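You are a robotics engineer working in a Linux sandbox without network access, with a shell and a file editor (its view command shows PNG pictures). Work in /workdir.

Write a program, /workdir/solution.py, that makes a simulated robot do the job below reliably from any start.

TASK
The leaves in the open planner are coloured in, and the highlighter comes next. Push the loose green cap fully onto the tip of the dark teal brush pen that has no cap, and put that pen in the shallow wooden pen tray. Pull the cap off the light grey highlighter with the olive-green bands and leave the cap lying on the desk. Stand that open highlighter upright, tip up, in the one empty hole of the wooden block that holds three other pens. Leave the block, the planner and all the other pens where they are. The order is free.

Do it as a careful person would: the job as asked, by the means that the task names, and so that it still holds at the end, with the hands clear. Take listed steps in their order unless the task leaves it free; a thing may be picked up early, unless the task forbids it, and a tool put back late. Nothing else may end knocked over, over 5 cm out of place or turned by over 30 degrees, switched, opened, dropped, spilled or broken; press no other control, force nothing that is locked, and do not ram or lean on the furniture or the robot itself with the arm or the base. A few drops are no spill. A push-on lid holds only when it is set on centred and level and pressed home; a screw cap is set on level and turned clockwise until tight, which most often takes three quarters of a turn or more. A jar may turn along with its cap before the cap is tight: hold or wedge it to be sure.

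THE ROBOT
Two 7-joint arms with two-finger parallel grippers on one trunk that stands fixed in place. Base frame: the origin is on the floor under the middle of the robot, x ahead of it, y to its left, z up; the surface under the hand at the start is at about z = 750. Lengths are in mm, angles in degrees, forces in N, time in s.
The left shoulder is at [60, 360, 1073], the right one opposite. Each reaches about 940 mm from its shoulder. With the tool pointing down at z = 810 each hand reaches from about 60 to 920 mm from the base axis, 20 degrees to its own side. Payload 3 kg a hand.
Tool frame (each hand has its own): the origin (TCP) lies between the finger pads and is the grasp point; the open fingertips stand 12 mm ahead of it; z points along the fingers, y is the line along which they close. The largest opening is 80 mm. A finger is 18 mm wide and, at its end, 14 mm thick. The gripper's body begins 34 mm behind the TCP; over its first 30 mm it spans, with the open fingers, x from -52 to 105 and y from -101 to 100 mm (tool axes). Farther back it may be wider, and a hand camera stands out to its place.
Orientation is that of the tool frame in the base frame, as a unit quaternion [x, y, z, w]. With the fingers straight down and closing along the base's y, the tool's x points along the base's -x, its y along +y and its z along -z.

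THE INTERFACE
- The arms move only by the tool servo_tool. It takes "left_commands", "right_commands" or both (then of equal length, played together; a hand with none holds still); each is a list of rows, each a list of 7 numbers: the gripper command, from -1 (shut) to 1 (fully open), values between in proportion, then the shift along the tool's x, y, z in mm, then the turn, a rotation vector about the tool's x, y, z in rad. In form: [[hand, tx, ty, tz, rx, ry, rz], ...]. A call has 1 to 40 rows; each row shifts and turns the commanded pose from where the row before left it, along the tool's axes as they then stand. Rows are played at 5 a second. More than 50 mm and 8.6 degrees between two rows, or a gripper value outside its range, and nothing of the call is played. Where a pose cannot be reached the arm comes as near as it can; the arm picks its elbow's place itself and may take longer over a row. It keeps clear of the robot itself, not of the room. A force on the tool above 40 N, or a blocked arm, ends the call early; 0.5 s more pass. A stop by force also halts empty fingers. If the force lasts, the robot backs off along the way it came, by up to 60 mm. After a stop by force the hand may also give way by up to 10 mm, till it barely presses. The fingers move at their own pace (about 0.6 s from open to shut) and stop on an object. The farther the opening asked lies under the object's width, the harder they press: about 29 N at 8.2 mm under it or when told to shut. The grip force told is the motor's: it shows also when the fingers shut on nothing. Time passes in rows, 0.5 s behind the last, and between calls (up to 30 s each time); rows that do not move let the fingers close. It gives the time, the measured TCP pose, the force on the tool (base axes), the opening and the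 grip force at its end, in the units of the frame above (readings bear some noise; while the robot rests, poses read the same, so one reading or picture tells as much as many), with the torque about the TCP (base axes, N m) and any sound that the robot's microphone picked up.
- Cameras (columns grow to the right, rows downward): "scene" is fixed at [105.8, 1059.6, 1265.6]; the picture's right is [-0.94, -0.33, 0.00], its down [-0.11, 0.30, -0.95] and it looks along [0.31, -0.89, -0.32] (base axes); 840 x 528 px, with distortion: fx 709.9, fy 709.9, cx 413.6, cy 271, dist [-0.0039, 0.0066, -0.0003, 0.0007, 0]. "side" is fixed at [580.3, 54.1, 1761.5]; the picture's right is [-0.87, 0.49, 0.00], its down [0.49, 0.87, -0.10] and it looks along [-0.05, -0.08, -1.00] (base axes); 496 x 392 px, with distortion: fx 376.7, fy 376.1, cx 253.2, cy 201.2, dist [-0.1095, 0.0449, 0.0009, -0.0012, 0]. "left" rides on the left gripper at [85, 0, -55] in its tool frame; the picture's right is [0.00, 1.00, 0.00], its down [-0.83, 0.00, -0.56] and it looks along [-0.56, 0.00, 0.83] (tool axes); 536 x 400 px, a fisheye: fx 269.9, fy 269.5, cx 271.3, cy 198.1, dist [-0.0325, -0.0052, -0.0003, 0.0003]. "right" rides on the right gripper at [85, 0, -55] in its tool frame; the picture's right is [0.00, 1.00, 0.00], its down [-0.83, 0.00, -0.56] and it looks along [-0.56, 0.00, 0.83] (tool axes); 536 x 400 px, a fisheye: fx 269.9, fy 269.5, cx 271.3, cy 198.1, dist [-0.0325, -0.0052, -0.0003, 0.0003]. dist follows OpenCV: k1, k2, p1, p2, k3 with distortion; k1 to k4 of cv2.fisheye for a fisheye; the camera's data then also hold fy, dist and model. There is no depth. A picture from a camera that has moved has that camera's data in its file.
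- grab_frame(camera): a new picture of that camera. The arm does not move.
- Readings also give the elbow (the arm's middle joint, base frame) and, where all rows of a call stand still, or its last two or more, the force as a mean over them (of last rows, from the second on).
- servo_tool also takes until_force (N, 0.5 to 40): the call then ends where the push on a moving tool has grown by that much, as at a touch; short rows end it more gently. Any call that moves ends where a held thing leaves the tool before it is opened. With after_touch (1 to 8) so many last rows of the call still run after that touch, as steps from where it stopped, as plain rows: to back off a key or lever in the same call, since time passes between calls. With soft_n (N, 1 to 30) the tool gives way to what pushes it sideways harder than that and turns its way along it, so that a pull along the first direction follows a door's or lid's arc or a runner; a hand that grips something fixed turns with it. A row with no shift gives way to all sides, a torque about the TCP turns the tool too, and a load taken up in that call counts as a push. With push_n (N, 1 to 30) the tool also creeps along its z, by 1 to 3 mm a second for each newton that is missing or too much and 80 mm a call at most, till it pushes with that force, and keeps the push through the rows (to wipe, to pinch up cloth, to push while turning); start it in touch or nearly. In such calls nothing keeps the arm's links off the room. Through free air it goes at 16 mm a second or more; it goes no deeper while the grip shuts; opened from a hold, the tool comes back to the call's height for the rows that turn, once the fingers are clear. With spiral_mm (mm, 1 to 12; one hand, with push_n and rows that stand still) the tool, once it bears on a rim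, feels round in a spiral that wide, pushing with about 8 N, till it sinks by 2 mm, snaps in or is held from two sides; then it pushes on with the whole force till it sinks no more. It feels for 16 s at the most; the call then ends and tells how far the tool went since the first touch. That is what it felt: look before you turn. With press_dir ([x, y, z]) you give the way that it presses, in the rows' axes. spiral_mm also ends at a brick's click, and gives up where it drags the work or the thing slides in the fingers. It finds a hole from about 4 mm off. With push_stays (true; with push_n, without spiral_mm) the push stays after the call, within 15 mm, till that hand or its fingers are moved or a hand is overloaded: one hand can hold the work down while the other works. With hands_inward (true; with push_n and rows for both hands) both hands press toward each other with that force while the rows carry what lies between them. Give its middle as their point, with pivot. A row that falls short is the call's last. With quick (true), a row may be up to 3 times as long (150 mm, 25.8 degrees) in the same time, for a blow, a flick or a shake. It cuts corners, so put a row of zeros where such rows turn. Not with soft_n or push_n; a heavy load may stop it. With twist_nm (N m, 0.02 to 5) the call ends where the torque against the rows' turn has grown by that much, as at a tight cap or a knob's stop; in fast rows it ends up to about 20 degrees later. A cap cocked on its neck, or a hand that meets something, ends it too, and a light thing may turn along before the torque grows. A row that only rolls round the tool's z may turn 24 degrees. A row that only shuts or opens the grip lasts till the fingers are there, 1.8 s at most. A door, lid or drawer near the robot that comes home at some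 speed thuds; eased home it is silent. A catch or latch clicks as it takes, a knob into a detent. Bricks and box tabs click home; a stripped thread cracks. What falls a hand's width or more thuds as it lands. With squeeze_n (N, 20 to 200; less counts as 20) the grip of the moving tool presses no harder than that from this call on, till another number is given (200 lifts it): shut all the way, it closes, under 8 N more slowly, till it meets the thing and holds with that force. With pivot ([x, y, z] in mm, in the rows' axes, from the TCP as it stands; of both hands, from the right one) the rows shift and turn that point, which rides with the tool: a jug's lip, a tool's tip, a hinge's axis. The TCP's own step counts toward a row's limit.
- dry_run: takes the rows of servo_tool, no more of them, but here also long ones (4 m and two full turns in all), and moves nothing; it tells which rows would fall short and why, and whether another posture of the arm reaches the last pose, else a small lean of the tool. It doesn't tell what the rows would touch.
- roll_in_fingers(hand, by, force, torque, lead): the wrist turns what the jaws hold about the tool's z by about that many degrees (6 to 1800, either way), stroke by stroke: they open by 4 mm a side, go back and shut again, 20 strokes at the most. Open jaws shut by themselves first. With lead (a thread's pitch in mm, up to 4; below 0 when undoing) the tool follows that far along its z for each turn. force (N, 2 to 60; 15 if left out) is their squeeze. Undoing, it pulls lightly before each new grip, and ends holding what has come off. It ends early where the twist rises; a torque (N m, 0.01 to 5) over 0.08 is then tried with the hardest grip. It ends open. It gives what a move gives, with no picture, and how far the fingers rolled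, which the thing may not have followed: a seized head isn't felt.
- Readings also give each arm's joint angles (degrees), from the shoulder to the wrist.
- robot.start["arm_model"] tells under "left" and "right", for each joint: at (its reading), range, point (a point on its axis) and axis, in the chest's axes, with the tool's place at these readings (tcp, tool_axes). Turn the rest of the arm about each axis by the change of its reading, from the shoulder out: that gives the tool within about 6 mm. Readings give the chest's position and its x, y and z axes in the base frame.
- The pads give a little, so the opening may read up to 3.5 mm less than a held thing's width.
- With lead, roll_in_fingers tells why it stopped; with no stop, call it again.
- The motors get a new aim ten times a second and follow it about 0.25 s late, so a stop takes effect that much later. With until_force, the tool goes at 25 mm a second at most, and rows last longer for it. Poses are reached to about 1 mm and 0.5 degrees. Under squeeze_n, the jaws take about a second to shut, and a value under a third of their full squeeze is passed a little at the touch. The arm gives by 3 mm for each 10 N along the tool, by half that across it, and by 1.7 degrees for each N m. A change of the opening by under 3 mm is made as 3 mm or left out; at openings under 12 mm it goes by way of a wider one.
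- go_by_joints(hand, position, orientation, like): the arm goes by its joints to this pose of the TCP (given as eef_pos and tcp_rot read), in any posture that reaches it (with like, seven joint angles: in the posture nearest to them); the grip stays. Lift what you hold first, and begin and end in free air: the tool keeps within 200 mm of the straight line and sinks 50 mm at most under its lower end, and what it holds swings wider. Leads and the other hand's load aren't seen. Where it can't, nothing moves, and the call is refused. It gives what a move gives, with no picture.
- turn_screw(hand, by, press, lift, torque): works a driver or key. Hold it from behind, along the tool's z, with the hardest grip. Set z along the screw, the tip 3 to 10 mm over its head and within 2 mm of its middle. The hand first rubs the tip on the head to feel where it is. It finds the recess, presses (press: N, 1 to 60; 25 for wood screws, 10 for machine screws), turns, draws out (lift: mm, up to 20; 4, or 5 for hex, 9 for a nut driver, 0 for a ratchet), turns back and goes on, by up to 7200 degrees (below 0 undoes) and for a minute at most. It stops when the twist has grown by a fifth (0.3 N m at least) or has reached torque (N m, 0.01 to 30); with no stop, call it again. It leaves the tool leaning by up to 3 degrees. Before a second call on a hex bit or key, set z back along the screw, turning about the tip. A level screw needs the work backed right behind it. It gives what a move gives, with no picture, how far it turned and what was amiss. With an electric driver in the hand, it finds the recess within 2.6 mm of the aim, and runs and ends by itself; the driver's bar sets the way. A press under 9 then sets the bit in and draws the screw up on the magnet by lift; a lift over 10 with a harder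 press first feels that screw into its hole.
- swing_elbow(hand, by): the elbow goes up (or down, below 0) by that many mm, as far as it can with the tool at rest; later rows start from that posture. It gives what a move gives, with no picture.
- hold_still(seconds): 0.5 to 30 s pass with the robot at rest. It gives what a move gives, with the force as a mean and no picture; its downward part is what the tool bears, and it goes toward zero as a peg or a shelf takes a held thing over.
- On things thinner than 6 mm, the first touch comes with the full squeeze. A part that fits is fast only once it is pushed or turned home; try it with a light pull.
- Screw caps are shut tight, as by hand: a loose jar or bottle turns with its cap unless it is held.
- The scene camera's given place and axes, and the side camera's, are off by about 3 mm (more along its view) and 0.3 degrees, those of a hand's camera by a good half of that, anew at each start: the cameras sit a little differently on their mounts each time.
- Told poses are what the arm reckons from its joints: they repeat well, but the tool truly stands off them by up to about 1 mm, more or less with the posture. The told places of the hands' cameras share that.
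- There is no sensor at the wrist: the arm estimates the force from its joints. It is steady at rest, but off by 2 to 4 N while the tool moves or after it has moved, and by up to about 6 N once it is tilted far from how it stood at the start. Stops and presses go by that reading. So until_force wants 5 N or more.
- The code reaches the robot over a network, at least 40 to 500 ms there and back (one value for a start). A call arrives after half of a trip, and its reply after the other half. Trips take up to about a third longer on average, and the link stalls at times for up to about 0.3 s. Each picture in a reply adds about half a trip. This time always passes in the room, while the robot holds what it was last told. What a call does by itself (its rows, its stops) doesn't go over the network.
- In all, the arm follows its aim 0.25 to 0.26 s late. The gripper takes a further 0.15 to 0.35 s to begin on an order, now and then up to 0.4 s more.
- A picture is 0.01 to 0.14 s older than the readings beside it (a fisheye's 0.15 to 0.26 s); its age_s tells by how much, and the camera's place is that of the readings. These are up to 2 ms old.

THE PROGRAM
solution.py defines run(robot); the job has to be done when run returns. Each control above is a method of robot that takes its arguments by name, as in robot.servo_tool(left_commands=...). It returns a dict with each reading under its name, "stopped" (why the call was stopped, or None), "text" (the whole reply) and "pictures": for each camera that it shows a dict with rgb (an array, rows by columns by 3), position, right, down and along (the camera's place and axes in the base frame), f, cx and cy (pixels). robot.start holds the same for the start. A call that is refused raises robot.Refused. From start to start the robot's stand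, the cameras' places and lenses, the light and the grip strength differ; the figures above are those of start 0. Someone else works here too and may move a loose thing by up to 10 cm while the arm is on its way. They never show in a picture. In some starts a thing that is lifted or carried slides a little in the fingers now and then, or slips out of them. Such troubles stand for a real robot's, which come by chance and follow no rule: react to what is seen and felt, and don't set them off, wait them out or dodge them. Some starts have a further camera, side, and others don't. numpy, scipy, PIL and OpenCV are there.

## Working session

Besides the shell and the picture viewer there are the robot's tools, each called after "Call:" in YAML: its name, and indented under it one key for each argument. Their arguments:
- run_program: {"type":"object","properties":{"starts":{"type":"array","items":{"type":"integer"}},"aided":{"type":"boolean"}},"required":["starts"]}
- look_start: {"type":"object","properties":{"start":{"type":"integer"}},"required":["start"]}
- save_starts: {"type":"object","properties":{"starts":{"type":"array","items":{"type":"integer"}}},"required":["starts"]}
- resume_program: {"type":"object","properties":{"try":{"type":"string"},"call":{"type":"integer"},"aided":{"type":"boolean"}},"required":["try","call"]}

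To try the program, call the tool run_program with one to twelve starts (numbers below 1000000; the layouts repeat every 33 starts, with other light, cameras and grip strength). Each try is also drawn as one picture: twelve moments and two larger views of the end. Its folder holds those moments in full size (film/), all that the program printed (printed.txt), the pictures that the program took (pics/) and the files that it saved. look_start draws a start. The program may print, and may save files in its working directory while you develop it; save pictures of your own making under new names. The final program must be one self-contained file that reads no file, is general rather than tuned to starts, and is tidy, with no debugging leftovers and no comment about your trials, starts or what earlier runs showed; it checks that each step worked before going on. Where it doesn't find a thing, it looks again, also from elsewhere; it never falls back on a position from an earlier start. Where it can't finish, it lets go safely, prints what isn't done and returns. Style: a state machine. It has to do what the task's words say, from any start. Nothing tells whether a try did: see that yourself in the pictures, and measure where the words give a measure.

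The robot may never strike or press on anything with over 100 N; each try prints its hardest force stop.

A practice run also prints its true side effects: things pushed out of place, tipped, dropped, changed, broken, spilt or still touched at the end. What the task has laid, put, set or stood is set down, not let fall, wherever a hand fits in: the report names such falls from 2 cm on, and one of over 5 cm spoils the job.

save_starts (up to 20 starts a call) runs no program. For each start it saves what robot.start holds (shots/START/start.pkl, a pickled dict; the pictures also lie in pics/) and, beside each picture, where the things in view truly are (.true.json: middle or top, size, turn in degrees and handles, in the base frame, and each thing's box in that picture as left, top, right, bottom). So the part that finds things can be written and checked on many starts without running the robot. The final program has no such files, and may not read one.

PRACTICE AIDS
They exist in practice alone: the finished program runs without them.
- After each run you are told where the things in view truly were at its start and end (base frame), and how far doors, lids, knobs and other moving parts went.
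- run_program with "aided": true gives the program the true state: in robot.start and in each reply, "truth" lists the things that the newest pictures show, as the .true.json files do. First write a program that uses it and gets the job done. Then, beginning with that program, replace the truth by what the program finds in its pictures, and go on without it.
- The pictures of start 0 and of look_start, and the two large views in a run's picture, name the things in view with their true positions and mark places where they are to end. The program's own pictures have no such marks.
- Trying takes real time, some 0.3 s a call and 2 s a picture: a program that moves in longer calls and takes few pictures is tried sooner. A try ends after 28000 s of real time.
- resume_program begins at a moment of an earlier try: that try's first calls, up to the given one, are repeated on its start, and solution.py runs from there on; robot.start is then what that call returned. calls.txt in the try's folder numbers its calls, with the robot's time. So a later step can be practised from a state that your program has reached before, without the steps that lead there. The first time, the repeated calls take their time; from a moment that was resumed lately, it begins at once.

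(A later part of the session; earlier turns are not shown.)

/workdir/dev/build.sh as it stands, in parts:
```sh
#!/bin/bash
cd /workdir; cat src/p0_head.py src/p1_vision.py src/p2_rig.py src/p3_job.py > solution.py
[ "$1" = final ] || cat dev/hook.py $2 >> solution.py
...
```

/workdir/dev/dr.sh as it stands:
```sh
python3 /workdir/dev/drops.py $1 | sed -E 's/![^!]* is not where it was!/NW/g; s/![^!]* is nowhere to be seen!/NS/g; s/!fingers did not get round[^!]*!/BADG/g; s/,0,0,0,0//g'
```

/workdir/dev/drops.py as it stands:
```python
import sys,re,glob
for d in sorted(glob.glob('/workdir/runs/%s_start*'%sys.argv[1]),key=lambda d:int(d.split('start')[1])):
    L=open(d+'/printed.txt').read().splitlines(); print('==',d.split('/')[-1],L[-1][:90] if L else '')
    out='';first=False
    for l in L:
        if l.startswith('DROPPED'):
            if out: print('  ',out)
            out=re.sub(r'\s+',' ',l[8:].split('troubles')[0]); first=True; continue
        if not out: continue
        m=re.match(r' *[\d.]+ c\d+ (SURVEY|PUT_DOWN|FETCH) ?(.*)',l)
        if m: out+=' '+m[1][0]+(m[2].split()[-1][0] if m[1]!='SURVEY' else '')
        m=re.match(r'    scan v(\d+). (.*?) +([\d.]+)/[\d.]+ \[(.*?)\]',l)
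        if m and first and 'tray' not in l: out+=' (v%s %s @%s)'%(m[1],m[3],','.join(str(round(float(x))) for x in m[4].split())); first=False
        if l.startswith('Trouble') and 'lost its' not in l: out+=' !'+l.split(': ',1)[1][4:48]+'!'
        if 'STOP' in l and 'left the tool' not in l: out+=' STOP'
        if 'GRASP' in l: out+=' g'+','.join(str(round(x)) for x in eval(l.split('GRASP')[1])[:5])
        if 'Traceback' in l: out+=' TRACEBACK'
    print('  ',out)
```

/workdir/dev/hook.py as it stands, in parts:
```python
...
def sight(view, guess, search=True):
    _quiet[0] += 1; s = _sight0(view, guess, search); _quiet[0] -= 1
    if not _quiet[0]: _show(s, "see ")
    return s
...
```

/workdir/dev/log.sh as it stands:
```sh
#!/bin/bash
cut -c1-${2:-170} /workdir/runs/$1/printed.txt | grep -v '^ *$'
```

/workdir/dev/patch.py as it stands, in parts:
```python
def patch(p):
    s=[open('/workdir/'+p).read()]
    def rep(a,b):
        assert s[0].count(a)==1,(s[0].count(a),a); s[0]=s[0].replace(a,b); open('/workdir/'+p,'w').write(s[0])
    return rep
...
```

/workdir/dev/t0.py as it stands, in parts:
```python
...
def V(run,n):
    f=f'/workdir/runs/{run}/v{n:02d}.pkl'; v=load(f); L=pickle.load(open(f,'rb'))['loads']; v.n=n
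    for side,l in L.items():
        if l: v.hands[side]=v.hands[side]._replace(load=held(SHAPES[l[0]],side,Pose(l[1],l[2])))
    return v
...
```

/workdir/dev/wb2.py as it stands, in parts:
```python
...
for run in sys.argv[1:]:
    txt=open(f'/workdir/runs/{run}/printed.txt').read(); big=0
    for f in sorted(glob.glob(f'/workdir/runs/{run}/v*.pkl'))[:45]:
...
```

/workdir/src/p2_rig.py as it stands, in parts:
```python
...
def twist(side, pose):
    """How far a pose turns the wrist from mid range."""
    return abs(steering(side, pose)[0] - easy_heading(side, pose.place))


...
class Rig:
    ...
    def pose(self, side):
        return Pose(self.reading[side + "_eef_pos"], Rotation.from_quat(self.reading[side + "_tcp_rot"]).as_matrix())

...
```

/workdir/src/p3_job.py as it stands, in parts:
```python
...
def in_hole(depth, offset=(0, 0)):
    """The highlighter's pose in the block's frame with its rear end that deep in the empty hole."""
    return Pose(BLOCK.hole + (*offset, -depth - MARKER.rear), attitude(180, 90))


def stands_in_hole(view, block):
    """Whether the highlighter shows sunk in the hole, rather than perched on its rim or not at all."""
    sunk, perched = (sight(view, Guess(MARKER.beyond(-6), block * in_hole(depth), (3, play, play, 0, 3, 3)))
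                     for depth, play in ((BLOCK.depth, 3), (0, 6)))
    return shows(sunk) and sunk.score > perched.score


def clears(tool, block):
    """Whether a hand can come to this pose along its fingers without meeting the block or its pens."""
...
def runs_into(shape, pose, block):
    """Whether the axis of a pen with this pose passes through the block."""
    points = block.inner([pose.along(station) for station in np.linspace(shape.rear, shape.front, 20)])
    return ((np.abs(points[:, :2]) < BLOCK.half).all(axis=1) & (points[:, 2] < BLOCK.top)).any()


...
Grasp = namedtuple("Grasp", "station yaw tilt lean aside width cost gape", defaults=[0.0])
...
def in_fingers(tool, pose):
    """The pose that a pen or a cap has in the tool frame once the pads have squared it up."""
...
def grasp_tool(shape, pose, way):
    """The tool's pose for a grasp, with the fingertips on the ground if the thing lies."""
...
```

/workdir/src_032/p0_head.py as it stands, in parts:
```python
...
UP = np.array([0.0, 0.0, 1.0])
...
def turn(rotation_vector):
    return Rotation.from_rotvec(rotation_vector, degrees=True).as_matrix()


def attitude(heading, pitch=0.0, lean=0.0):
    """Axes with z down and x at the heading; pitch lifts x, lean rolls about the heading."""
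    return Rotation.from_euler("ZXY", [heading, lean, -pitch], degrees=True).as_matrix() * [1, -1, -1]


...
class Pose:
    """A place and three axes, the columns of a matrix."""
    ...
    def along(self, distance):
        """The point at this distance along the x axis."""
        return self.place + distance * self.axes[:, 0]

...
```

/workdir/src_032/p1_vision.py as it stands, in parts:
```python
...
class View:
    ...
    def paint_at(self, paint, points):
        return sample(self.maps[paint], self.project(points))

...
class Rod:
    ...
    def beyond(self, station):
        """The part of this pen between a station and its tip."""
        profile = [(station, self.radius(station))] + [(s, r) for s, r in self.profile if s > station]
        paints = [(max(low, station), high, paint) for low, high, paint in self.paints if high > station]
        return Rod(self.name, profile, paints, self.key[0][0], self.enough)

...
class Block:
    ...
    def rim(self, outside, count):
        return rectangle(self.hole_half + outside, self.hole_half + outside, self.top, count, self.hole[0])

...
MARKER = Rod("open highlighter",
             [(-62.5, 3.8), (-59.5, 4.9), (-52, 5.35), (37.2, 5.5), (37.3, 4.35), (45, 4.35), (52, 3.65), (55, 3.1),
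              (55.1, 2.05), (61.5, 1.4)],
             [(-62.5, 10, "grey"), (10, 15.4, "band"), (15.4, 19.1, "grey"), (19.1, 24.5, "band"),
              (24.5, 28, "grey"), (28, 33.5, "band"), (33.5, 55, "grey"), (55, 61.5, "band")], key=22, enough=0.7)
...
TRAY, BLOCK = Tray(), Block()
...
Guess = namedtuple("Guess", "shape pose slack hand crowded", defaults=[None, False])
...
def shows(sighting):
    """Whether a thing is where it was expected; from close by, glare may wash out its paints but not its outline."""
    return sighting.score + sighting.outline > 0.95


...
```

```bash
cd /workdir; dev/dr.sh 035 | sed -E "s/!open highlighter is out of the (left|right) hand's r?!/OOR/g" | cut -c1-330; for s in 11 14; do dev/log.sh 035_start$s 200 | grep -A3 LOOK_IN | grep "see " | cut -c1-110; echo; done
```

```text
== 035_start11 END 686.2 c230 {'toss': 7, 'stand': 6} ['lay_cap', 'stand', 'uncap', 'withdraw']
   up from [522. 259. 925.]  Fl NW S NS S NS S NS S Fl NW S (v57 0.60 @734,204,765) NS S NS S Fl NW S NS S NS S Fl NW S NS
== 035_start12 END 648.3 c248 {'toss': 7, 'stand': 7} ['lay_cap', 'uncap', 'withdraw']
   up from [587. 263. 898.]  Fl (v20 0.65 @711,169,758) NW S NS S NS S Fl NW S NS S Fl NW S Fl OOR Fr NW S Fr NW S NS S Fr NW S Fr NW S NS
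== 035_start13 END 725.2 c282 {'toss': 7, 'stand': 7} ['lay_cap', 'uncap', 'withdraw']
   up from [540. 210. 902.]  Fl (v16 0.85 @494,247,754) g10,180,30,0,0 Pl Fl g18
   flat from [435. 192. 873.]  Fl (v27 0.83 @434,193,754) g-53,-15,30,0,0 Pl Fl g18
   up from [528. 218. 903.]  Fl (v38 0.71 @495,333,759) g-53 Pl Fl g18
   up from [504. 214. 885.]  Fl NW S (v53 0.89 @534,238,756) Fl g38,180,30,0,0 Pl Fl g18
   flat from [573. 218. 875.]  Fl (v70 0.85 @558,195,755) OOR Fr OOR Fl OOR Fr OOR Fl OOR Fr OOR Fl OOR Fr OOR Fl OOR Fr OOR Fl OOR Fr OOR Fl OOR
== 035_start14 END 715.0 c266 {'toss': 7, 'stand': 3} ['lay_cap', 'stand', 'uncap', 'withdraw']
   flat from [440. 225. 875.]  Fl (v16 0.84 @440,226,756) g38,195,18,0,0 Pl Fl g18
   flat from [575. 263. 874.]  Fl (v27 0.74 @569,267,767) g-31,0,30,0,0 Pl Fl g18
   up from [511. 266. 881.]  Fl NW S NS S (v55 0.60 @666,176,764) NS S NS S NS S NS S NS S NS S NS
== 035_start15 END 361.1 c100 {'toss': 7, 'stand': 7} ['lay_cap', 'uncap', 'withdraw']
   flat from [602. 135. 874.]  Fl (v16 0.91 @563,116,753) OOR Fr OOR Fl OOR Fr OOR Fl OOR Fr OOR Fl OOR Fr OOR Fl OOR Fr OOR Fl OOR Fr OOR Fl OOR
== 035_start16 END 796.2 c359 {'toss': 1} ['lay_cap', 'stand', 'toss', 'uncap', 'withdraw']
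   flat from [438. 196. 875.]  Fl (v16 0.88 @421,194,756) g-44 Pl Fl g18
   flat from [436. 171. 875.]  Fl (v27 0.86 @439,189,756) g38,180,30,0,0 Pl Fl g18
   flat from [452. 271. 874.]  Fl (v38 0.91 @456,253,756) g38,0,-15,0,0 Pl Fl g18
   flat from [459. 171. 876.]  Fl (v49 0.91 @458,114,756) g18,0,30,0,0 Pl Fl g18
   up from [510. 260. 914.]  Fl NW S (v66 0.65 @651,274,757) NS S Fl g18,180,0,0,0 BADG Fl g10,180,0,0,0 BADG Fl g38,180,0,0,0 Pl Fl g18
   up from [530. 261. 896.]  Fl (v96 0.85 @722,372,760) g18
    see  v17r open highlighter  0.51/1.0 [517.9 256.2 810.6] az142 el83 o0.8 err[-18.1 -16.8 -43.4]
    see  v17r open highlighter  0.70/1.0 [524.2 266.9 861.9] az137 el83 o0.8 err[-11.8  -6.1   7.9]
    see  v26r open highlighter  0.49/1.0 [514.6 254.4 816.4] az82 el80 o0.9 err[-21.4 -18.6 -37.6]
    see  v26r open highlighter  0.72/1.0 [526.6 267.5 860.3] az125 el83 o0.8 err[-9.4 -5.5  6.3]
    see  v35r open highlighter  0.51/1.0 [517.9 256.4 810.4] az142 el83 o0.8 err[-18.1 -16.6 -43.6]
    see  v35r open highlighter  0.70/1.0 [525.5 267.8 861.1] az127 el83 o0.8 err[-10.5  -5.2   7.1]
    see  v40r open highlighter  0.50/1.0 [515.7 255.3 815.9] az83 el81 o0.9 err[-20.3 -17.7 -38.1]
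    see  v40r open highlighter  0.68/1.0 [527.  268.  859.6] az110 el83 o0.8 err[-9.  -5.   5.6]
    see  v50r open highlighter  0.56/1.0 [511.  253.  816.7] az67 el78 o0.9 err[-25.  -20.  -37.3]
    see  v50r open highlighter  0.71/1.0 [525.7 267.4 860.8] az129 el83 o0.8 err[-10.3  -5.6   6.8]
    see  v59r open highlighter  0.48/1.0 [515.2 254.8 816.3] az80 el80 o0.9 err[-20.8 -18.2 -37.7]
    see  v59r open highlighter  0.72/1.0 [526.5 267.6 860.8] az130 el83 o0.8 err[-9.5 -5.4  6.8]
    see  v64r open highlighter  0.49/1.0 [516.1 255.7 815.9] az83 el81 o0.9 err[-19.9 -17.3 -38.1]
    see  v64r open highlighter  0.70/1.0 [527.8 268.5 859.4] az120 el83 o0.8 err[-8.2 -4.5  5.4]
    see  v74r open highlighter  0.51/1.0 [515.3 254.4 812.9] az105 el82 o0.9 err[-20.7 -18.6 -41.1]
    see  v74r open highlighter  0.62/1.0 [520.4 264.6 863.5] az129 el83 o0.8 err[-15.6  -8.4   9.5]
    see  v83r open highlighter  0.51/1.0 [517.6 256.3 810.5] az144 el82 o0.8 err[-18.4 -16.7 -43.5]
    see  v83r open highlighter  0.70/1.0 [525.7 267.9 860.6] az123 el83 o0.8 err[-10.3  -5.1   6.6]
    see  v88r open highlighter  0.50/1.0 [515.6 255.3 816.3] az84 el81 o0.9 err[-20.4 -17.7 -37.7]
    see  v88r open highlighter  0.67/1.0 [527.3 268.2 860.1] az118 el83 o0.8 err[-8.7 -4.8  6.1]
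    see  v98r open highlighter  0.50/1.0 [515.8 255.8 816.2] az85 el81 o0.9 err[-20.2 -17.2 -37.8]
    see  v98r open highlighter  0.67/1.0 [527.7 268.8 859.9] az121 el83 o0.8 err[-8.3 -4.2  5.9]
    see  v107r open highlighter  0.53/1.0 [514.8 254.4 816.1] az81 el81 o0.9 err[-21.2 -18.6 -37.9]
    see  v107r open highlighter  0.50/1.0 [518.2 264.6 872.8] az112 el84 o0.7 err[-17.8  -8.4  18.8]

    see  v39r open highlighter  0.51/1.0 [510.8 265.9 815.6] az105 el89 o0.8 err[ -0.2   0.9 -54.4]
    see  v39r open highlighter  0.53/1.0 [511.3 266.5 870.2] az35 el89 o0.9 err[0.3 1.5 0.2]
    see  v48r open highlighter  0.52/1.0 [511.1 265.7 815.3] az72 el88 o0.8 err[  0.1   0.7 -54.7]
    see  v48r open highlighter  0.55/1.0 [507.6 264.2 871.9] az170 el90 o0.9 err[-3.4 -0.8  1.9]
    see  v57r open highlighter  0.50/1.0 [511.5 266.  815.9] az92 el88 o0.8 err[  0.5   1.  -54.1]
    see  v57r open highlighter  0.56/1.0 [507.9 264.5 872.4] az-160 el89 o0.9 err[-3.1 -0.5  2.4]
    see  v62r open highlighter  0.49/1.0 [512.  266.4 815. ] az88 el88 o0.8 err[  1.    1.4 -55. ]
    see  v62r open highlighter  0.56/1.0 [509.6 265.4 871.6] az-167 el89 o0.9 err[-1.4  0.4  1.6]
    see  v71r open highlighter  0.10/1.0 [515.  255.  810.6] az133 el87 o0.6 err[  4.  -10.  -59.4]
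    see  v71r open highlighter  0.59/1.0 [517.7 269.9 866.9] az29 el88 o1.0 err[ 6.7  4.9 -3.1]
    see  v80r open highlighter  0.51/1.0 [511.3 265.9 815.4] az96 el88 o0.8 err[  0.3   0.9 -54.6]
    see  v80r open highlighter  0.53/1.0 [512.4 266.7 870. ] az36 el89 o0.9 err[ 1.4  1.7 -0. ]
    see  v85r open highlighter  0.11/1.0 [515.7 254.5 810.1] az141 el86 o0.6 err[  4.7 -10.5 -59.9]
    see  v85r open highlighter  0.54/1.0 [513.4 267.1 869.4] az33 el88 o0.9 err[ 2.4  2.1 -0.6]
    see  v94r open highlighter  0.51/1.0 [511.6 265.7 815.6] az85 el88 o0.8 err[  0.6   0.7 -54.4]
    see  v94r open highlighter  0.55/1.0 [507.4 263.8 872.6] az-165 el89 o0.9 err[-3.6 -1.2  2.6]
    see  v103r open highlighter  0.52/1.0 [511.4 265.5 815.6] az105 el89 o0.8 err[  0.4   0.5 -54.4]
    see  v103r open highlighter  0.51/1.0 [511.9 266.3 869.8] az29 el88 o0.9 err[ 0.9  1.3 -0.2]
```

```bash
cd /workdir && grep -h "scan v70\|scan v16" runs/035_start13/printed.txt runs/035_start15/printed.txt | cut -c1-110; cat > dev/t31.py <<'EOF'
exec(open('/workdir/dev/t0.py').read())
B=Pose((520,167,750),turn(90*UP)); rng=np.random.default_rng(0)
shape=MARKER
def best(pose,tilts,skews,stations):
    ways=[Grasp(s,y+k,t,0,0,11,abs(k)/3+t/6+abs(s)/10) for s in stations for y in (0,180) for k in skews for t in tilts]
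    tools={way:grasp_tool(shape,pose,way) for way in ways}
    tools = {way: tool for way, tool in tools.items() if clears(tool, B) and not runs_into(shape, tool * in_fingers(tool, pose), B) and twist('left',tool)<172}
    return [tuple(w[:3]) for w in sorted(tools,key=lambda w:w.cost)[:3]], len(tools)
for p in [(558,195,-73),(558,195,107),(563,116,48),(563,116,228),(569,170,93),(569,170,-87),(583,120,-120)]:
    P=Pose((*p[:2],755.5),attitude(p[2]))
    print(p,best(P,[-15,0,18,30,40],[0,15,-15,30,-30],[-53,-44,-31,38,48]),best(P,[-15,0,18,30,40],[0,15,-15,30,-30,45,-45,60,-60],[-53,-44,-31,38,48]),best(P,[-15,0,18,30,40,45],[0,15,-15,30,-30,45,-45],[-57,-53,-44,-31,38,48,52]))
EOF
python3 dev/t31.py
```

```text
    scan v16l open highlighter  0.85/1.0 [493.6 247.1 754.4] az160 el-1 o0.8 err[-1.4  1.1 -1.6]
    scan v70l open highlighter  0.85/1.0 [557.8 195.1 755.2] az107 el1 o0.8 err[-0.2  1.1 -0.8]
    scan v16l open highlighter  0.91/1.0 [563.1 115.8 753. ] az48 el1 o0.8 err[ 1.1 -1.2 -3. ]
(558, 195, -73) ([], 0) ([], 0) ([(-53, 15, 45)], 1)
(558, 195, 107) ([], 0) ([], 0) ([], 0)
(563, 116, 48) ([], 0) ([], 0) ([], 0)
(563, 116, 228) ([], 0) ([], 0) ([], 0)
(569, 170, 93) ([], 0) ([], 0) ([], 0)
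(569, 170, -87) ([], 0) ([], 0) ([], 0)
(583, 120, -120) ([(48, 165, 40), (-53, 15, 40), (48, 150, 30)], 5) ([(48, 165, 40), (-44, 225, -15), (-53, 15, 40)], 21) ([(48, 165, 40), (52, 165, 40), (-44, 225, -15)], 30)
```

```bash
cd /workdir && cat > /tmp/p.py <<'EOF'
exec(open('dev/patch.py').read())
rep=patch('src/p3_job.py')
rep('''    """Whether the highlighter shows sunk in the hole, rather than perched on its rim or not at all."""
    sunk, perched = (sight(view, Guess(MARKER.beyond(-6), block * in_hole(depth), (3, play, play, 0, 3, 3)))
                     for depth, play in ((BLOCK.depth, 3), (0, 6)))
    return shows(sunk) and sunk.score > perched.score
''','''    """Whether the highlighter shows at the hole with its bands low down, as they are not while it sits on the rim."""
    sighting = sight(view, Guess(MARKER.beyond(-6), block * in_hole(BLOCK.depth), (3, 3, 3, 0, 3, 3)))
    bands = [sighting.pose.along(station) for station in range(10, 31)]
    return shows(sighting) and view.paint_at("band", [bands]).mean() > 0.12
''')
EOF
python3 /tmp/p.py; cat > /tmp/h.py <<'EOF'
exec(open('/workdir/dev/t0.py').read())
import re
B1=Pose((520,217,750),turn(90*UP))
cases=[('034_start9',k,Pose((570,217,750),turn(90*UP))) for k in (17,18)]+[('035_start11',k,B1) for k in (17,26,50,107)]+[('035_start14',k,B1) for k in (39,48,103)]
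for run in sorted(os.listdir('runs')):
    if run[:3] not in ('027','028','031','032'): continue
    t=open(f'runs/{run}/printed.txt').read()
    if 'STAND' not in t: continue
    t=t[t.rindex('STAND'):]
    m=re.findall(r'see  v(\d+)r wooden block\s+\S+ \[([^\]]*)\] az(-?\d+)',t)
    e=re.findall(r'see  v(\d+)r open highlighter ',t)
    if not m or not e: continue
    n,p,az=m[-1]; cases.append((run,int(e[-1]),Pose([float(x) for x in p.split()],turn(float(az)*UP))))
for run,k,B in cases:
    v=V(run,k)
    a=sight(v,Guess(MARKER.beyond(-6),B*in_hole(BLOCK.depth),(3,3,3,0,3,3)))
    print(run,k,stands_in_hole(v,B),v.paint_at('band',[[a.pose.along(s) for s in range(10,31)]]).mean().round(2),end=' | ')
EOF
python3 /tmp/h.py; awk 'length>120' src/*.py; sed -i 's/^_DROP = .*/_DROP = dict(SHAPES=(PEN, CAPPED_PEN), P=1 \/ 70, MOST=2, UNTIL="stow")/' dev/drop.py; dev/build.sh dev dev/drop.py
```

```text
034_start9 17 False 0.0 | 034_start9 18 False 0.0 | 035_start11 17 False 0.0 | 035_start11 26 False 0.0 | 035_start11 50 False 0.0 | 035_start11 107 False 0.0 | 035_start14 39 False 0.0 | 035_start14 48 False 0.0 | 035_start14 103 False 0.0 | 027_start52 39 True 0.68 | 027_start53 39 True 0.74 | 027_start54 71 True 0.75 | 027_start55 39 True 0.68 | 027_start56 43 True 0.75 | 027_start57 39 True 0.8 | 027_start58 39 True 0.74 | 027_start59 39 True 0.71 | 027_start60 39 True 0.73 | 027_start61 39 True 0.69 | 027_start62 39 True 0.78 | 027_start63 39 True 0.77 | 028_start48 39 True 0.76 | 028_start51 43 True 0.83 | 028_start54 39 True 0.77 | 031_start3 39 True 0.68 | 031_start4 48 True 0.7 | 032_start12 22 True 0.77 | 032_start13 22 True 0.81 | 032_start5 22 True 0.67 | 032_start6 35 True 0.53 | 032_start8 22 True 0.78 | 1649 solution.py
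```

Call:
run_program:
  starts: [17,18,19,20,21,22]
  aided: true

```text
start 17: the program ran to its end; ended at 175 s after 67 calls; force stops 0; side effects: none; picture: runs/036_start17/film.png
truly, at the start (base frame, mm): sage brush pen middle [768.0, -154.0, 767.0], turned 13.0 degrees; pen tray top [450.0, -200.0, 755.0], turned -90.0 degrees; olive highlighter middle [418.0, 50.0, 756.0], turned -90.0 degrees; marker stand's hole top [520.0, 206.0, 754.0], turned 90.0 degrees; blush highlighter cap middle [521.0, 180.0, 872.0], turned 180.0 degrees; sepia fineliner cap middle [521.0, 154.0, 872.0], turned 180.0 degrees; black fineliner cap middle [521.0, 128.0, 872.0], turned 180.0 degrees; blush highlighter middle [520.0, 180.0, 816.0], turned 180.0 degrees; sepia fineliner middle [520.0, 154.0, 816.0], turned 180.0 degrees; black fineliner middle [520.0, 128.0, 816.0], turned 180.0 degrees; marker stand middle [520.0, 167.0, 779.0], turned 90.0 degrees; rose brush pen middle [717.0, -267.0, 755.0], turned 154.0 degrees; sand pen cap middle [485.0, 280.0, 756.0], turned 90.0 degrees; brick pen cap middle [520.0, -217.0, 761.0], turned -90.0 degrees; sand brush pen middle [561.0, 280.0, 755.0], turned 90.0 degrees; mist pen cap middle [522.0, -197.0, 761.0], turned -90.0 degrees
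truly, at the end (base frame, mm): sage brush pen middle [454.0, -269.0, 761.0], turned 106.0 degrees; pen tray top [450.0, -200.0, 755.0], turned -90.0 degrees; olive highlighter middle [418.0, 50.0, 756.0], turned -90.0 degrees; marker stand's hole top [520.0, 206.0, 754.0], turned 90.0 degrees; brick brush pen middle [444.0, -217.0, 760.0], turned -90.0 degrees; brick pen cap middle [520.0, -217.0, 761.0], turned -90.0 degrees; mist brush pen middle [446.0, -197.0, 760.0], turned -90.0 degrees; mist pen cap middle [522.0, -197.0, 761.0], turned -90.0 degrees; pen tray middle [450.0, -200.0, 758.0], turned -90.0 degrees; cocoa brush pen middle [445.0, -176.0, 760.0], turned -90.0 degrees; sage pen cap middle [381.0, -289.0, 762.0], turned 106.0 degrees; cocoa pen cap middle [521.0, -176.0, 761.0], turned -90.0 degrees; sky brush pen middle [444.0, -156.0, 760.0], turned -90.0 degrees; sky pen cap middle [520.0, -156.0, 761.0], turned -90.0 degrees; black fineliner cap middle [521.0, 128.0, 872.0], turned 180.0 degrees; sepia fineliner cap middle [521.0, 154.0, 872.0], turned 180.0 degrees
truly, parts that move: binder clip lever turns from 0 (shut) to 67 (open) degrees: 32.9 at the start, 32.1 to 34.1 on the way, 33.5 at the end; binder clip lever turns from 0 (shut) to 68 (open) degrees: 31.4 at the start, 31.4 to 31.4 on the way, 31.4 at the end; planner cover turns from 0 (shut) to 180 (open) degrees: 177.9 at the start, 177.9 to 177.9 on the way, 177.9 at the end; binder clip lever turns from 0 (shut) to 67 (open) degrees: 32.2 at the start, 32.2 to 32.2 on the way, 32.2 at the end
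                                                                                                                                                                                                                                                                                                                                                                                                                                                                                                                                                                                                                                                                                                                                                                                                                                                                                                                                                                                                                                                                                                                                                                                                                                                                                                                                                                                                                                                                                                                                                                                                                                                                                                                                                                                                                                                                                                                                                                                                                                                                                                                                                                                                                                                                                                                                                                                                                                                                                                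                                                        
END 174.3 c67 {} ['mate', 'press', 'stow']

start 18: the program ran to its end; ended at 222 s after 102 calls; force stops 0; side effects: none; picture: runs/036_start18/film.png
truly, at the start (base frame, mm): sage brush pen middle [768.0, -104.0, 767.0], turned 13.0 degrees; pen tray top [450.0, -150.0, 755.0], turned -90.0 degrees; olive highlighter middle [418.0, 100.0, 756.0], turned -90.0 degrees; marker stand's hole top [520.0, 256.0, 754.0], turned 90.0 degrees; blush highlighter cap middle [521.0, 230.0, 872.0], turned 180.0 degrees; sepia fineliner cap middle [521.0, 204.0, 872.0], turned 180.0 degrees; black fineliner cap middle [521.0, 178.0, 872.0], turned 180.0 degrees; blush highlighter middle [520.0, 230.0, 816.0], turned 180.0 degrees; sepia fineliner middle [520.0, 204.0, 816.0], turned 180.0 degrees; black fineliner middle [520.0, 178.0, 816.0], turned 180.0 degrees; marker stand middle [520.0, 217.0, 779.0], turned 90.0 degrees; sand brush pen middle [561.0, 330.0, 755.0], turned 90.0 degrees; sand pen cap middle [485.0, 330.0, 756.0], turned 90.0 degrees; ochre brush pen middle [561.0, 380.0, 755.0], turned 90.0 degrees; ochre pen cap middle [485.0, 380.0, 756.0], turned 90.0 degrees; binder clip lever middle [701.0, 181.0, 765.0], turned to 32.9 degrees (shut 0.0, open 67.0)
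truly, at the end (base frame, mm): sage brush pen middle [455.0, -219.0, 761.0], turned 106.0 degrees; pen tray top [450.0, -150.0, 755.0], turned -90.0 degrees; olive highlighter middle [418.0, 100.0, 756.0], turned -90.0 degrees; marker stand's hole top [520.0, 256.0, 754.0], turned 90.0 degrees; brick brush pen middle [444.0, -167.0, 760.0], turned -90.0 degrees; brick pen cap middle [520.0, -167.0, 761.0], turned -90.0 degrees; mist brush pen middle [446.0, -147.0, 760.0], turned -90.0 degrees; mist pen cap middle [522.0, -147.0, 761.0], turned -90.0 degrees; pen tray middle [450.0, -150.0, 758.0], turned -90.0 degrees; sage pen cap middle [383.0, -239.0, 761.0], turned 107.0 degrees; cocoa brush pen middle [445.0, -126.0, 760.0], turned -90.0 degrees; cocoa pen cap middle [521.0, -126.0, 761.0], turned -90.0 degrees; sky brush pen middle [444.0, -106.0, 760.0], turned -90.0 degrees; sky pen cap middle [520.0, -106.0, 761.0], turned -90.0 degrees; plum brush pen middle [446.0, -85.0, 760.0], turned -90.0 degrees; plum pen cap middle [522.0, -85.0, 761.0], turned -90.0 degrees
truly, parts that move: binder clip lever turns from 0 (shut) to 67 (open) degrees: 32.9 at the start, 32.2 to 32.9 on the way, 32.9 at the end; binder clip lever turns from 0 (shut) to 67 (open) degrees: 32.9 at the start, 32.2 to 33.9 on the way, 32.7 at the end; planner cover turns from 0 (shut) to 180 (open) degrees: 177.9 at the start, 177.9 to 177.9 on the way, 177.9 at the end; binder clip lever turns from 0 (shut) to 68 (open) degrees: 31.4 at the start, 31.4 to 31.4 on the way, 31.4 at the end
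                                                                                                                                                                                                                                                                                                                                                                                                                                                                                                                                                                                                                                                                                                                                                                                                                                                                                                                                                                                                                                                                                                                                                                                                                                                                                                                                                                                                                                                                                                                                                                                                                                                                                                                                                                                                                                                                                                                                                                                                                                                                                                                                                                                                                                                                                                                                                                                                                                                                                                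                                              
END 221.5 c102 {'mate': 2} ['mate', 'press', 'stow']

start 19: the program ran to its end; ended at 879 s after 364 calls; force stops 0; side effects: none; picture: runs/036_start19/film.png
truly, at the start (base frame, mm): sage brush pen middle [768.0, -154.0, 767.0], turned 13.0 degrees; pen tray top [450.0, -200.0, 755.0], turned -90.0 degrees; olive highlighter middle [418.0, 50.0, 756.0], turned -90.0 degrees; marker stand's hole top [520.0, 206.0, 754.0], turned 90.0 degrees; blush highlighter cap middle [521.0, 180.0, 872.0], turned 180.0 degrees; sepia fineliner cap middle [521.0, 154.0, 872.0], turned 180.0 degrees; black fineliner cap middle [521.0, 128.0, 872.0], turned 180.0 degrees; blush highlighter middle [520.0, 180.0, 816.0], turned 180.0 degrees; sepia fineliner middle [520.0, 154.0, 816.0], turned 180.0 degrees; black fineliner middle [520.0, 128.0, 816.0], turned 180.0 degrees; marker stand middle [520.0, 167.0, 779.0], turned 90.0 degrees; sand brush pen middle [561.0, 280.0, 755.0], turned 90.0 degrees; sand pen cap middle [485.0, 280.0, 756.0], turned 90.0 degrees; ochre brush pen middle [561.0, 330.0, 755.0], turned 90.0 degrees; ochre pen cap middle [485.0, 330.0, 756.0], turned 90.0 degrees; binder clip lever middle [701.0, 131.0, 765.0], turned to 32.9 degrees (shut 0.0, open 67.0)
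truly, at the end (base frame, mm): sage brush pen middle [722.0, -310.0, 763.0], turned 65.0 degrees; pen tray top [450.0, -200.0, 755.0], turned -90.0 degrees; olive highlighter middle [520.0, 206.0, 816.0], turned 0.0 degrees; marker stand's hole top [520.0, 206.0, 754.0], turned 90.0 degrees; olive highlighter cap middle [654.0, -232.0, 755.0], turned 91.0 degrees; rose brush pen middle [718.0, -267.0, 755.0], turned 154.0 degrees; sage pen cap middle [588.0, -193.0, 756.0], turned -169.0 degrees; black fineliner cap middle [521.0, 128.0, 872.0], turned 180.0 degrees; sepia fineliner cap middle [521.0, 154.0, 872.0], turned 180.0 degrees; rose pen cap middle [751.0, -199.0, 756.0], turned 154.0 degrees; brick pen cap middle [522.0, -216.0, 761.0], turned -90.0 degrees; blush highlighter cap middle [521.0, 180.0, 872.0], turned 180.0 degrees; mist pen cap middle [522.0, -197.0, 761.0], turned -90.0 degrees; cocoa pen cap middle [523.0, -174.0, 761.0], turned -90.0 degrees; binder clip lever middle [702.0, 130.0, 765.0], turned to 32.2 degrees (shut 0.0, open 67.0); left calendar page middle [727.0, 66.0, 762.0], its own corners [[609.0, 96.0, 764.0], [653.0, -34.0, 759.0], [847.0, 34.0, 759.0], [799.0, 164.0, 764.0]], 100% lying open
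truly, parts that move: binder clip lever turns from 0 (shut) to 67 (open) degrees: 32.9 at the start, 32.2 to 33.7 on the way, 32.2 at the end; binder clip lever turns from 0 (shut) to 67 (open) degrees: 32.9 at the start, 32.2 to 34 on the way, 32.2 at the end; binder clip lever turns from 0 (shut) to 68 (open) degrees: 31.4 at the start, 31.4 to 31.4 on the way, 31.4 at the end; planner cover turns from 0 (shut) to 180 (open) degrees: 177.9 at the start, 177.9 to 177.9 on the way, 177.9 at the end; ink pad lid turns from 0 (shut) to 175 (open) degrees: -0 at the start, -0 to -0 on the way, -0 at the end; label printer's power key slides from 0 (shut) to 2 (open) mm: -0 at the start, -0 to -0 on the way, -0 at the end; print key slides from 0 (shut) to 2 (open) mm: -0 at the start, -0 to -0 on the way, -0 at the end; binder clip lever turns from 0 (shut) to 68 (open) degrees: 31.4 at the start, 31.4 to 31.4 on the way, 31.4 at the end
                                                                                                                                                                                                                                                                                                                                                                                                                                                                                                                                                                                                                                                                                                                                                                                                                                                                                                                                                                                                                                                                                                                                                                                                                                                                                                                                                                                                                                                                                                         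                                                                                                                                                                                                                                                                                                                                                                                                                                                                                                                                                                                                                                                                                                                                                                                                                                                                                                                                                                                                        
END 878.8 c364 {'mate': 20, 'uncap': 1} ['lay_cap', 'stand', 'uncap', 'withdraw']

start 20: the program ran to its end; ended at 184 s after 84 calls; force stops 0; side effects: none; picture: runs/036_start20/film.png
truly, at the start (base frame, mm): sage brush pen middle [768.0, -104.0, 767.0], turned 13.0 degrees; pen tray top [450.0, -150.0, 755.0], turned -90.0 degrees; olive highlighter middle [418.0, 100.0, 756.0], turned -90.0 degrees; marker stand's hole top [520.0, 256.0, 754.0], turned 90.0 degrees; sepia fineliner cap middle [521.0, 204.0, 872.0], turned 180.0 degrees; blush highlighter cap middle [521.0, 230.0, 872.0], turned 180.0 degrees; black fineliner cap middle [521.0, 178.0, 872.0], turned 180.0 degrees; sepia fineliner middle [520.0, 204.0, 816.0], turned 180.0 degrees; blush highlighter middle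 [520.0, 230.0, 816.0], turned 180.0 degrees; black fineliner middle [520.0, 178.0, 816.0], turned 180.0 degrees; marker stand middle [520.0, 217.0, 779.0], turned 90.0 degrees; brick pen cap middle [520.0, -167.0, 761.0], turned -90.0 degrees; mist pen cap middle [522.0, -147.0, 761.0], turned -90.0 degrees; binder clip lever middle [701.0, 181.0, 765.0], turned to 32.9 degrees (shut 0.0, open 67.0); sand brush pen middle [561.0, 330.0, 755.0], turned 90.0 degrees; cocoa pen cap middle [521.0, -126.0, 761.0], turned -90.0 degrees
truly, at the end (base frame, mm): sage brush pen middle [456.0, -226.0, 760.0], turned 102.0 degrees; pen tray top [450.0, -150.0, 755.0], turned -90.0 degrees; olive highlighter middle [418.0, 100.0, 756.0], turned -90.0 degrees; marker stand's hole top [520.0, 256.0, 754.0], turned 90.0 degrees; brick brush pen middle [444.0, -167.0, 760.0], turned -90.0 degrees; brick pen cap middle [520.0, -167.0, 761.0], turned -90.0 degrees; mist brush pen middle [446.0, -147.0, 760.0], turned -90.0 degrees; mist pen cap middle [522.0, -147.0, 761.0], turned -90.0 degrees; pen tray middle [450.0, -150.0, 758.0], turned -90.0 degrees; sage pen cap middle [382.0, -241.0, 761.0], turned 102.0 degrees; cocoa brush pen middle [445.0, -126.0, 760.0], turned -90.0 degrees; cocoa pen cap middle [521.0, -126.0, 761.0], turned -90.0 degrees; sky brush pen middle [444.0, -106.0, 760.0], turned -90.0 degrees; sky pen cap middle [520.0, -106.0, 761.0], turned -90.0 degrees; plum brush pen middle [446.0, -85.0, 760.0], turned -90.0 degrees; plum pen cap middle [522.0, -85.0, 761.0], turned -90.0 degrees
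truly, parts that move: binder clip lever turns from 0 (shut) to 67 (open) degrees: 32.9 at the start, 32.2 to 32.9 on the way, 32.2 at the end; binder clip lever turns from 0 (shut) to 67 (open) degrees: 32.9 at the start, 32.1 to 32.9 on the way, 32.1 at the end; planner cover turns from 0 (shut) to 180 (open) degrees: 177.9 at the start, 177.9 to 177.9 on the way, 177.9 at the end; binder clip lever turns from 0 (shut) to 68 (open) degrees: 31.4 at the start, 31.4 to 31.4 on the way, 31.4 at the end
                                                                                                                                                                                                                                                                                                                                                                                                                                                                                                                                                                                                                                                                                                                                                                                                                                                                                                                                                                                                                                                                                                                                                                                                                                                                                                                                                                                                                                                                                                                                                                                                                                                                                                                                                                                                                                                                                                                                                                    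                                                                                                                                                                                                                                                                                                                                                                                                                                                                                                                                                                           
END 183.5 c84 {'stow': 1} ['mate', 'press', 'stow']

start 21: the program ran to its end; ended at 231 s after 101 calls; force stops 0; side effects: none; picture: runs/036_start21/film.png
truly, at the start (base frame, mm): sage brush pen middle [768.0, -154.0, 767.0], turned 13.0 degrees; pen tray top [450.0, -200.0, 755.0], turned -90.0 degrees; olive highlighter middle [418.0, 50.0, 756.0], turned -90.0 degrees; marker stand's hole top [520.0, 206.0, 754.0], turned 90.0 degrees; sepia fineliner cap middle [521.0, 154.0, 872.0], turned -180.0 degrees; blush highlighter cap middle [521.0, 180.0, 872.0], turned -180.0 degrees; black fineliner cap middle [521.0, 128.0, 872.0], turned -180.0 degrees; sepia fineliner middle [520.0, 154.0, 816.0], turned -180.0 degrees; blush highlighter middle [520.0, 180.0, 816.0], turned -180.0 degrees; black fineliner middle [520.0, 128.0, 816.0], turned -180.0 degrees; marker stand middle [520.0, 167.0, 779.0], turned 90.0 degrees; brick pen cap middle [520.0, -217.0, 761.0], turned -90.0 degrees; mist pen cap middle [522.0, -197.0, 761.0], turned -90.0 degrees; cocoa pen cap middle [521.0, -176.0, 761.0], turned -90.0 degrees; sky pen cap middle [520.0, -156.0, 761.0], turned -90.0 degrees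; binder clip lever middle [701.0, 131.0, 765.0], turned to 32.9 degrees (shut 0.0, open 67.0)
truly, at the end (base frame, mm): sage brush pen middle [455.0, -268.0, 761.0], turned -74.0 degrees; pen tray top [450.0, -198.0, 755.0], turned -90.0 degrees; olive highlighter middle [418.0, 50.0, 756.0], turned -90.0 degrees; marker stand's hole top [520.0, 206.0, 754.0], turned 90.0 degrees; brick brush pen middle [444.0, -216.0, 760.0], turned -90.0 degrees; brick pen cap middle [520.0, -216.0, 761.0], turned -90.0 degrees; mist brush pen middle [447.0, -195.0, 760.0], turned -90.0 degrees; mist pen cap middle [522.0, -196.0, 761.0], turned -90.0 degrees; pen tray middle [450.0, -198.0, 758.0], turned -90.0 degrees; cocoa brush pen middle [446.0, -175.0, 760.0], turned -90.0 degrees; sage pen cap middle [382.0, -287.0, 761.0], turned -74.0 degrees; cocoa pen cap middle [521.0, -175.0, 761.0], turned -90.0 degrees; sky brush pen middle [445.0, -154.0, 760.0], turned -90.0 degrees; sky pen cap middle [520.0, -154.0, 761.0], turned -90.0 degrees; black fineliner cap middle [521.0, 128.0, 872.0], turned -180.0 degrees; sepia fineliner cap middle [521.0, 154.0, 872.0], turned -180.0 degrees
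truly, parts that move: binder clip lever turns from 0 (shut) to 67 (open) degrees: 32.9 at the start, 32.1 to 32.9 on the way, 32.1 at the end; binder clip lever turns from 0 (shut) to 67 (open) degrees: 32.9 at the start, 32.2 to 33.8 on the way, 33.3 at the end; binder clip lever turns from 0 (shut) to 68 (open) degrees: 31.4 at the start, 31.4 to 31.4 on the way, 31.4 at the end; planner cover turns from 0 (shut) to 180 (open) degrees: 177.9 at the start, 177.9 to 177.9 on the way, 177.9 at the end
                                                                                                                                                                                                                                                                                                                                                                                                                                                                                                                                                                                                                                                                                                                                                                                                                                                                                                                                                                                                                                                                                                                                                                                                                                                                                                                                                                                                                                                                                                                                                                                                                                                                                                                                                                                                                                                                                                                                                                    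                                                                                                                                                                                                                                                                                                                                                                                                                                                                                                                                                                          
END 230.5 c101 {'stow': 1} ['mate', 'press', 'stow']

start 22: the program ran to its end; ended at 149 s after 67 calls; force stops 0; side effects: none; picture: runs/036_start22/film.png
truly, at the start (base frame, mm): sage brush pen middle [768.0, -104.0, 767.0], turned 13.0 degrees; pen tray top [450.0, -150.0, 755.0], turned -90.0 degrees; olive highlighter middle [418.0, 100.0, 756.0], turned -90.0 degrees; marker stand's hole top [520.0, 256.0, 754.0], turned 90.0 degrees; blush highlighter cap middle [521.0, 230.0, 872.0], turned -180.0 degrees; sepia fineliner cap middle [521.0, 204.0, 872.0], turned -180.0 degrees; black fineliner cap middle [521.0, 178.0, 872.0], turned -180.0 degrees; blush highlighter middle [520.0, 230.0, 816.0], turned -180.0 degrees; sepia fineliner middle [520.0, 204.0, 816.0], turned -180.0 degrees; black fineliner middle [520.0, 178.0, 816.0], turned -180.0 degrees; marker stand middle [520.0, 217.0, 779.0], turned 90.0 degrees; rose brush pen middle [717.0, -217.0, 755.0], turned 154.0 degrees; sand brush pen middle [561.0, 330.0, 755.0], turned 90.0 degrees; brick pen cap middle [520.0, -167.0, 761.0], turned -90.0 degrees; mist pen cap middle [522.0, -147.0, 761.0], turned -90.0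 degrees; cocoa pen cap middle [521.0, -126.0, 761.0], turned -90.0 degrees
truly, at the end (base frame, mm): sage brush pen middle [453.0, -216.0, 761.0], turned 106.0 degrees; pen tray top [450.0, -150.0, 755.0], turned -90.0 degrees; olive highlighter middle [418.0, 100.0, 756.0], turned -90.0 degrees; marker stand's hole top [520.0, 256.0, 754.0], turned 90.0 degrees; brick brush pen middle [445.0, -167.0, 760.0], turned -90.0 degrees; brick pen cap middle [520.0, -167.0, 761.0], turned -90.0 degrees; mist brush pen middle [447.0, -146.0, 760.0], turned -90.0 degrees; pen tray middle [450.0, -150.0, 758.0], turned -90.0 degrees; mist pen cap middle [522.0, -146.0, 761.0], turned -90.0 degrees; sage pen cap middle [381.0, -237.0, 761.0], turned 106.0 degrees; cocoa brush pen middle [446.0, -126.0, 760.0], turned -90.0 degrees; cocoa pen cap middle [521.0, -126.0, 761.0], turned -90.0 degrees; sky brush pen middle [445.0, -105.0, 760.0], turned -90.0 degrees; sky pen cap middle [520.0, -106.0, 761.0], turned -90.0 degrees; plum brush pen middle [447.0, -85.0, 760.0], turned -90.0 degrees; plum pen cap middle [522.0, -85.0, 761.0], turned -90.0 degrees
truly, parts that move: binder clip lever turns from 0 (shut) to 67 (open) degrees: 32.9 at the start, 32.5 to 33.8 on the way, 33 at the end; planner cover turns from 0 (shut) to 180 (open) degrees: 177.9 at the start, 177.9 to 177.9 on the way, 177.9 at the end; binder clip lever turns from 0 (shut) to 68 (open) degrees: 31.4 at the start, 31.4 to 31.4 on the way, 31.4 at the end; binder clip lever turns from 0 (shut) to 67 (open) degrees: 32.9 at the start, 32.1 to 32.9 on the way, 32.1 at the end
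                                                                                                                                                                                                                                                                                                                                                                                                                                                                                                                                                                                                                                                                                                                                                                                                                                                                                                                                                                                                                                                                                                                                                                                                                                                                                                                                                                                                                                                                                                                                                                                                                                                                                                                                                                                                                                                                                                                                                                                                                                                                                                                                                                                                                                                                                                                                                                                                                                                                                                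                                                        
END 148.4 c67 {} ['mate', 'press', 'stow']
```

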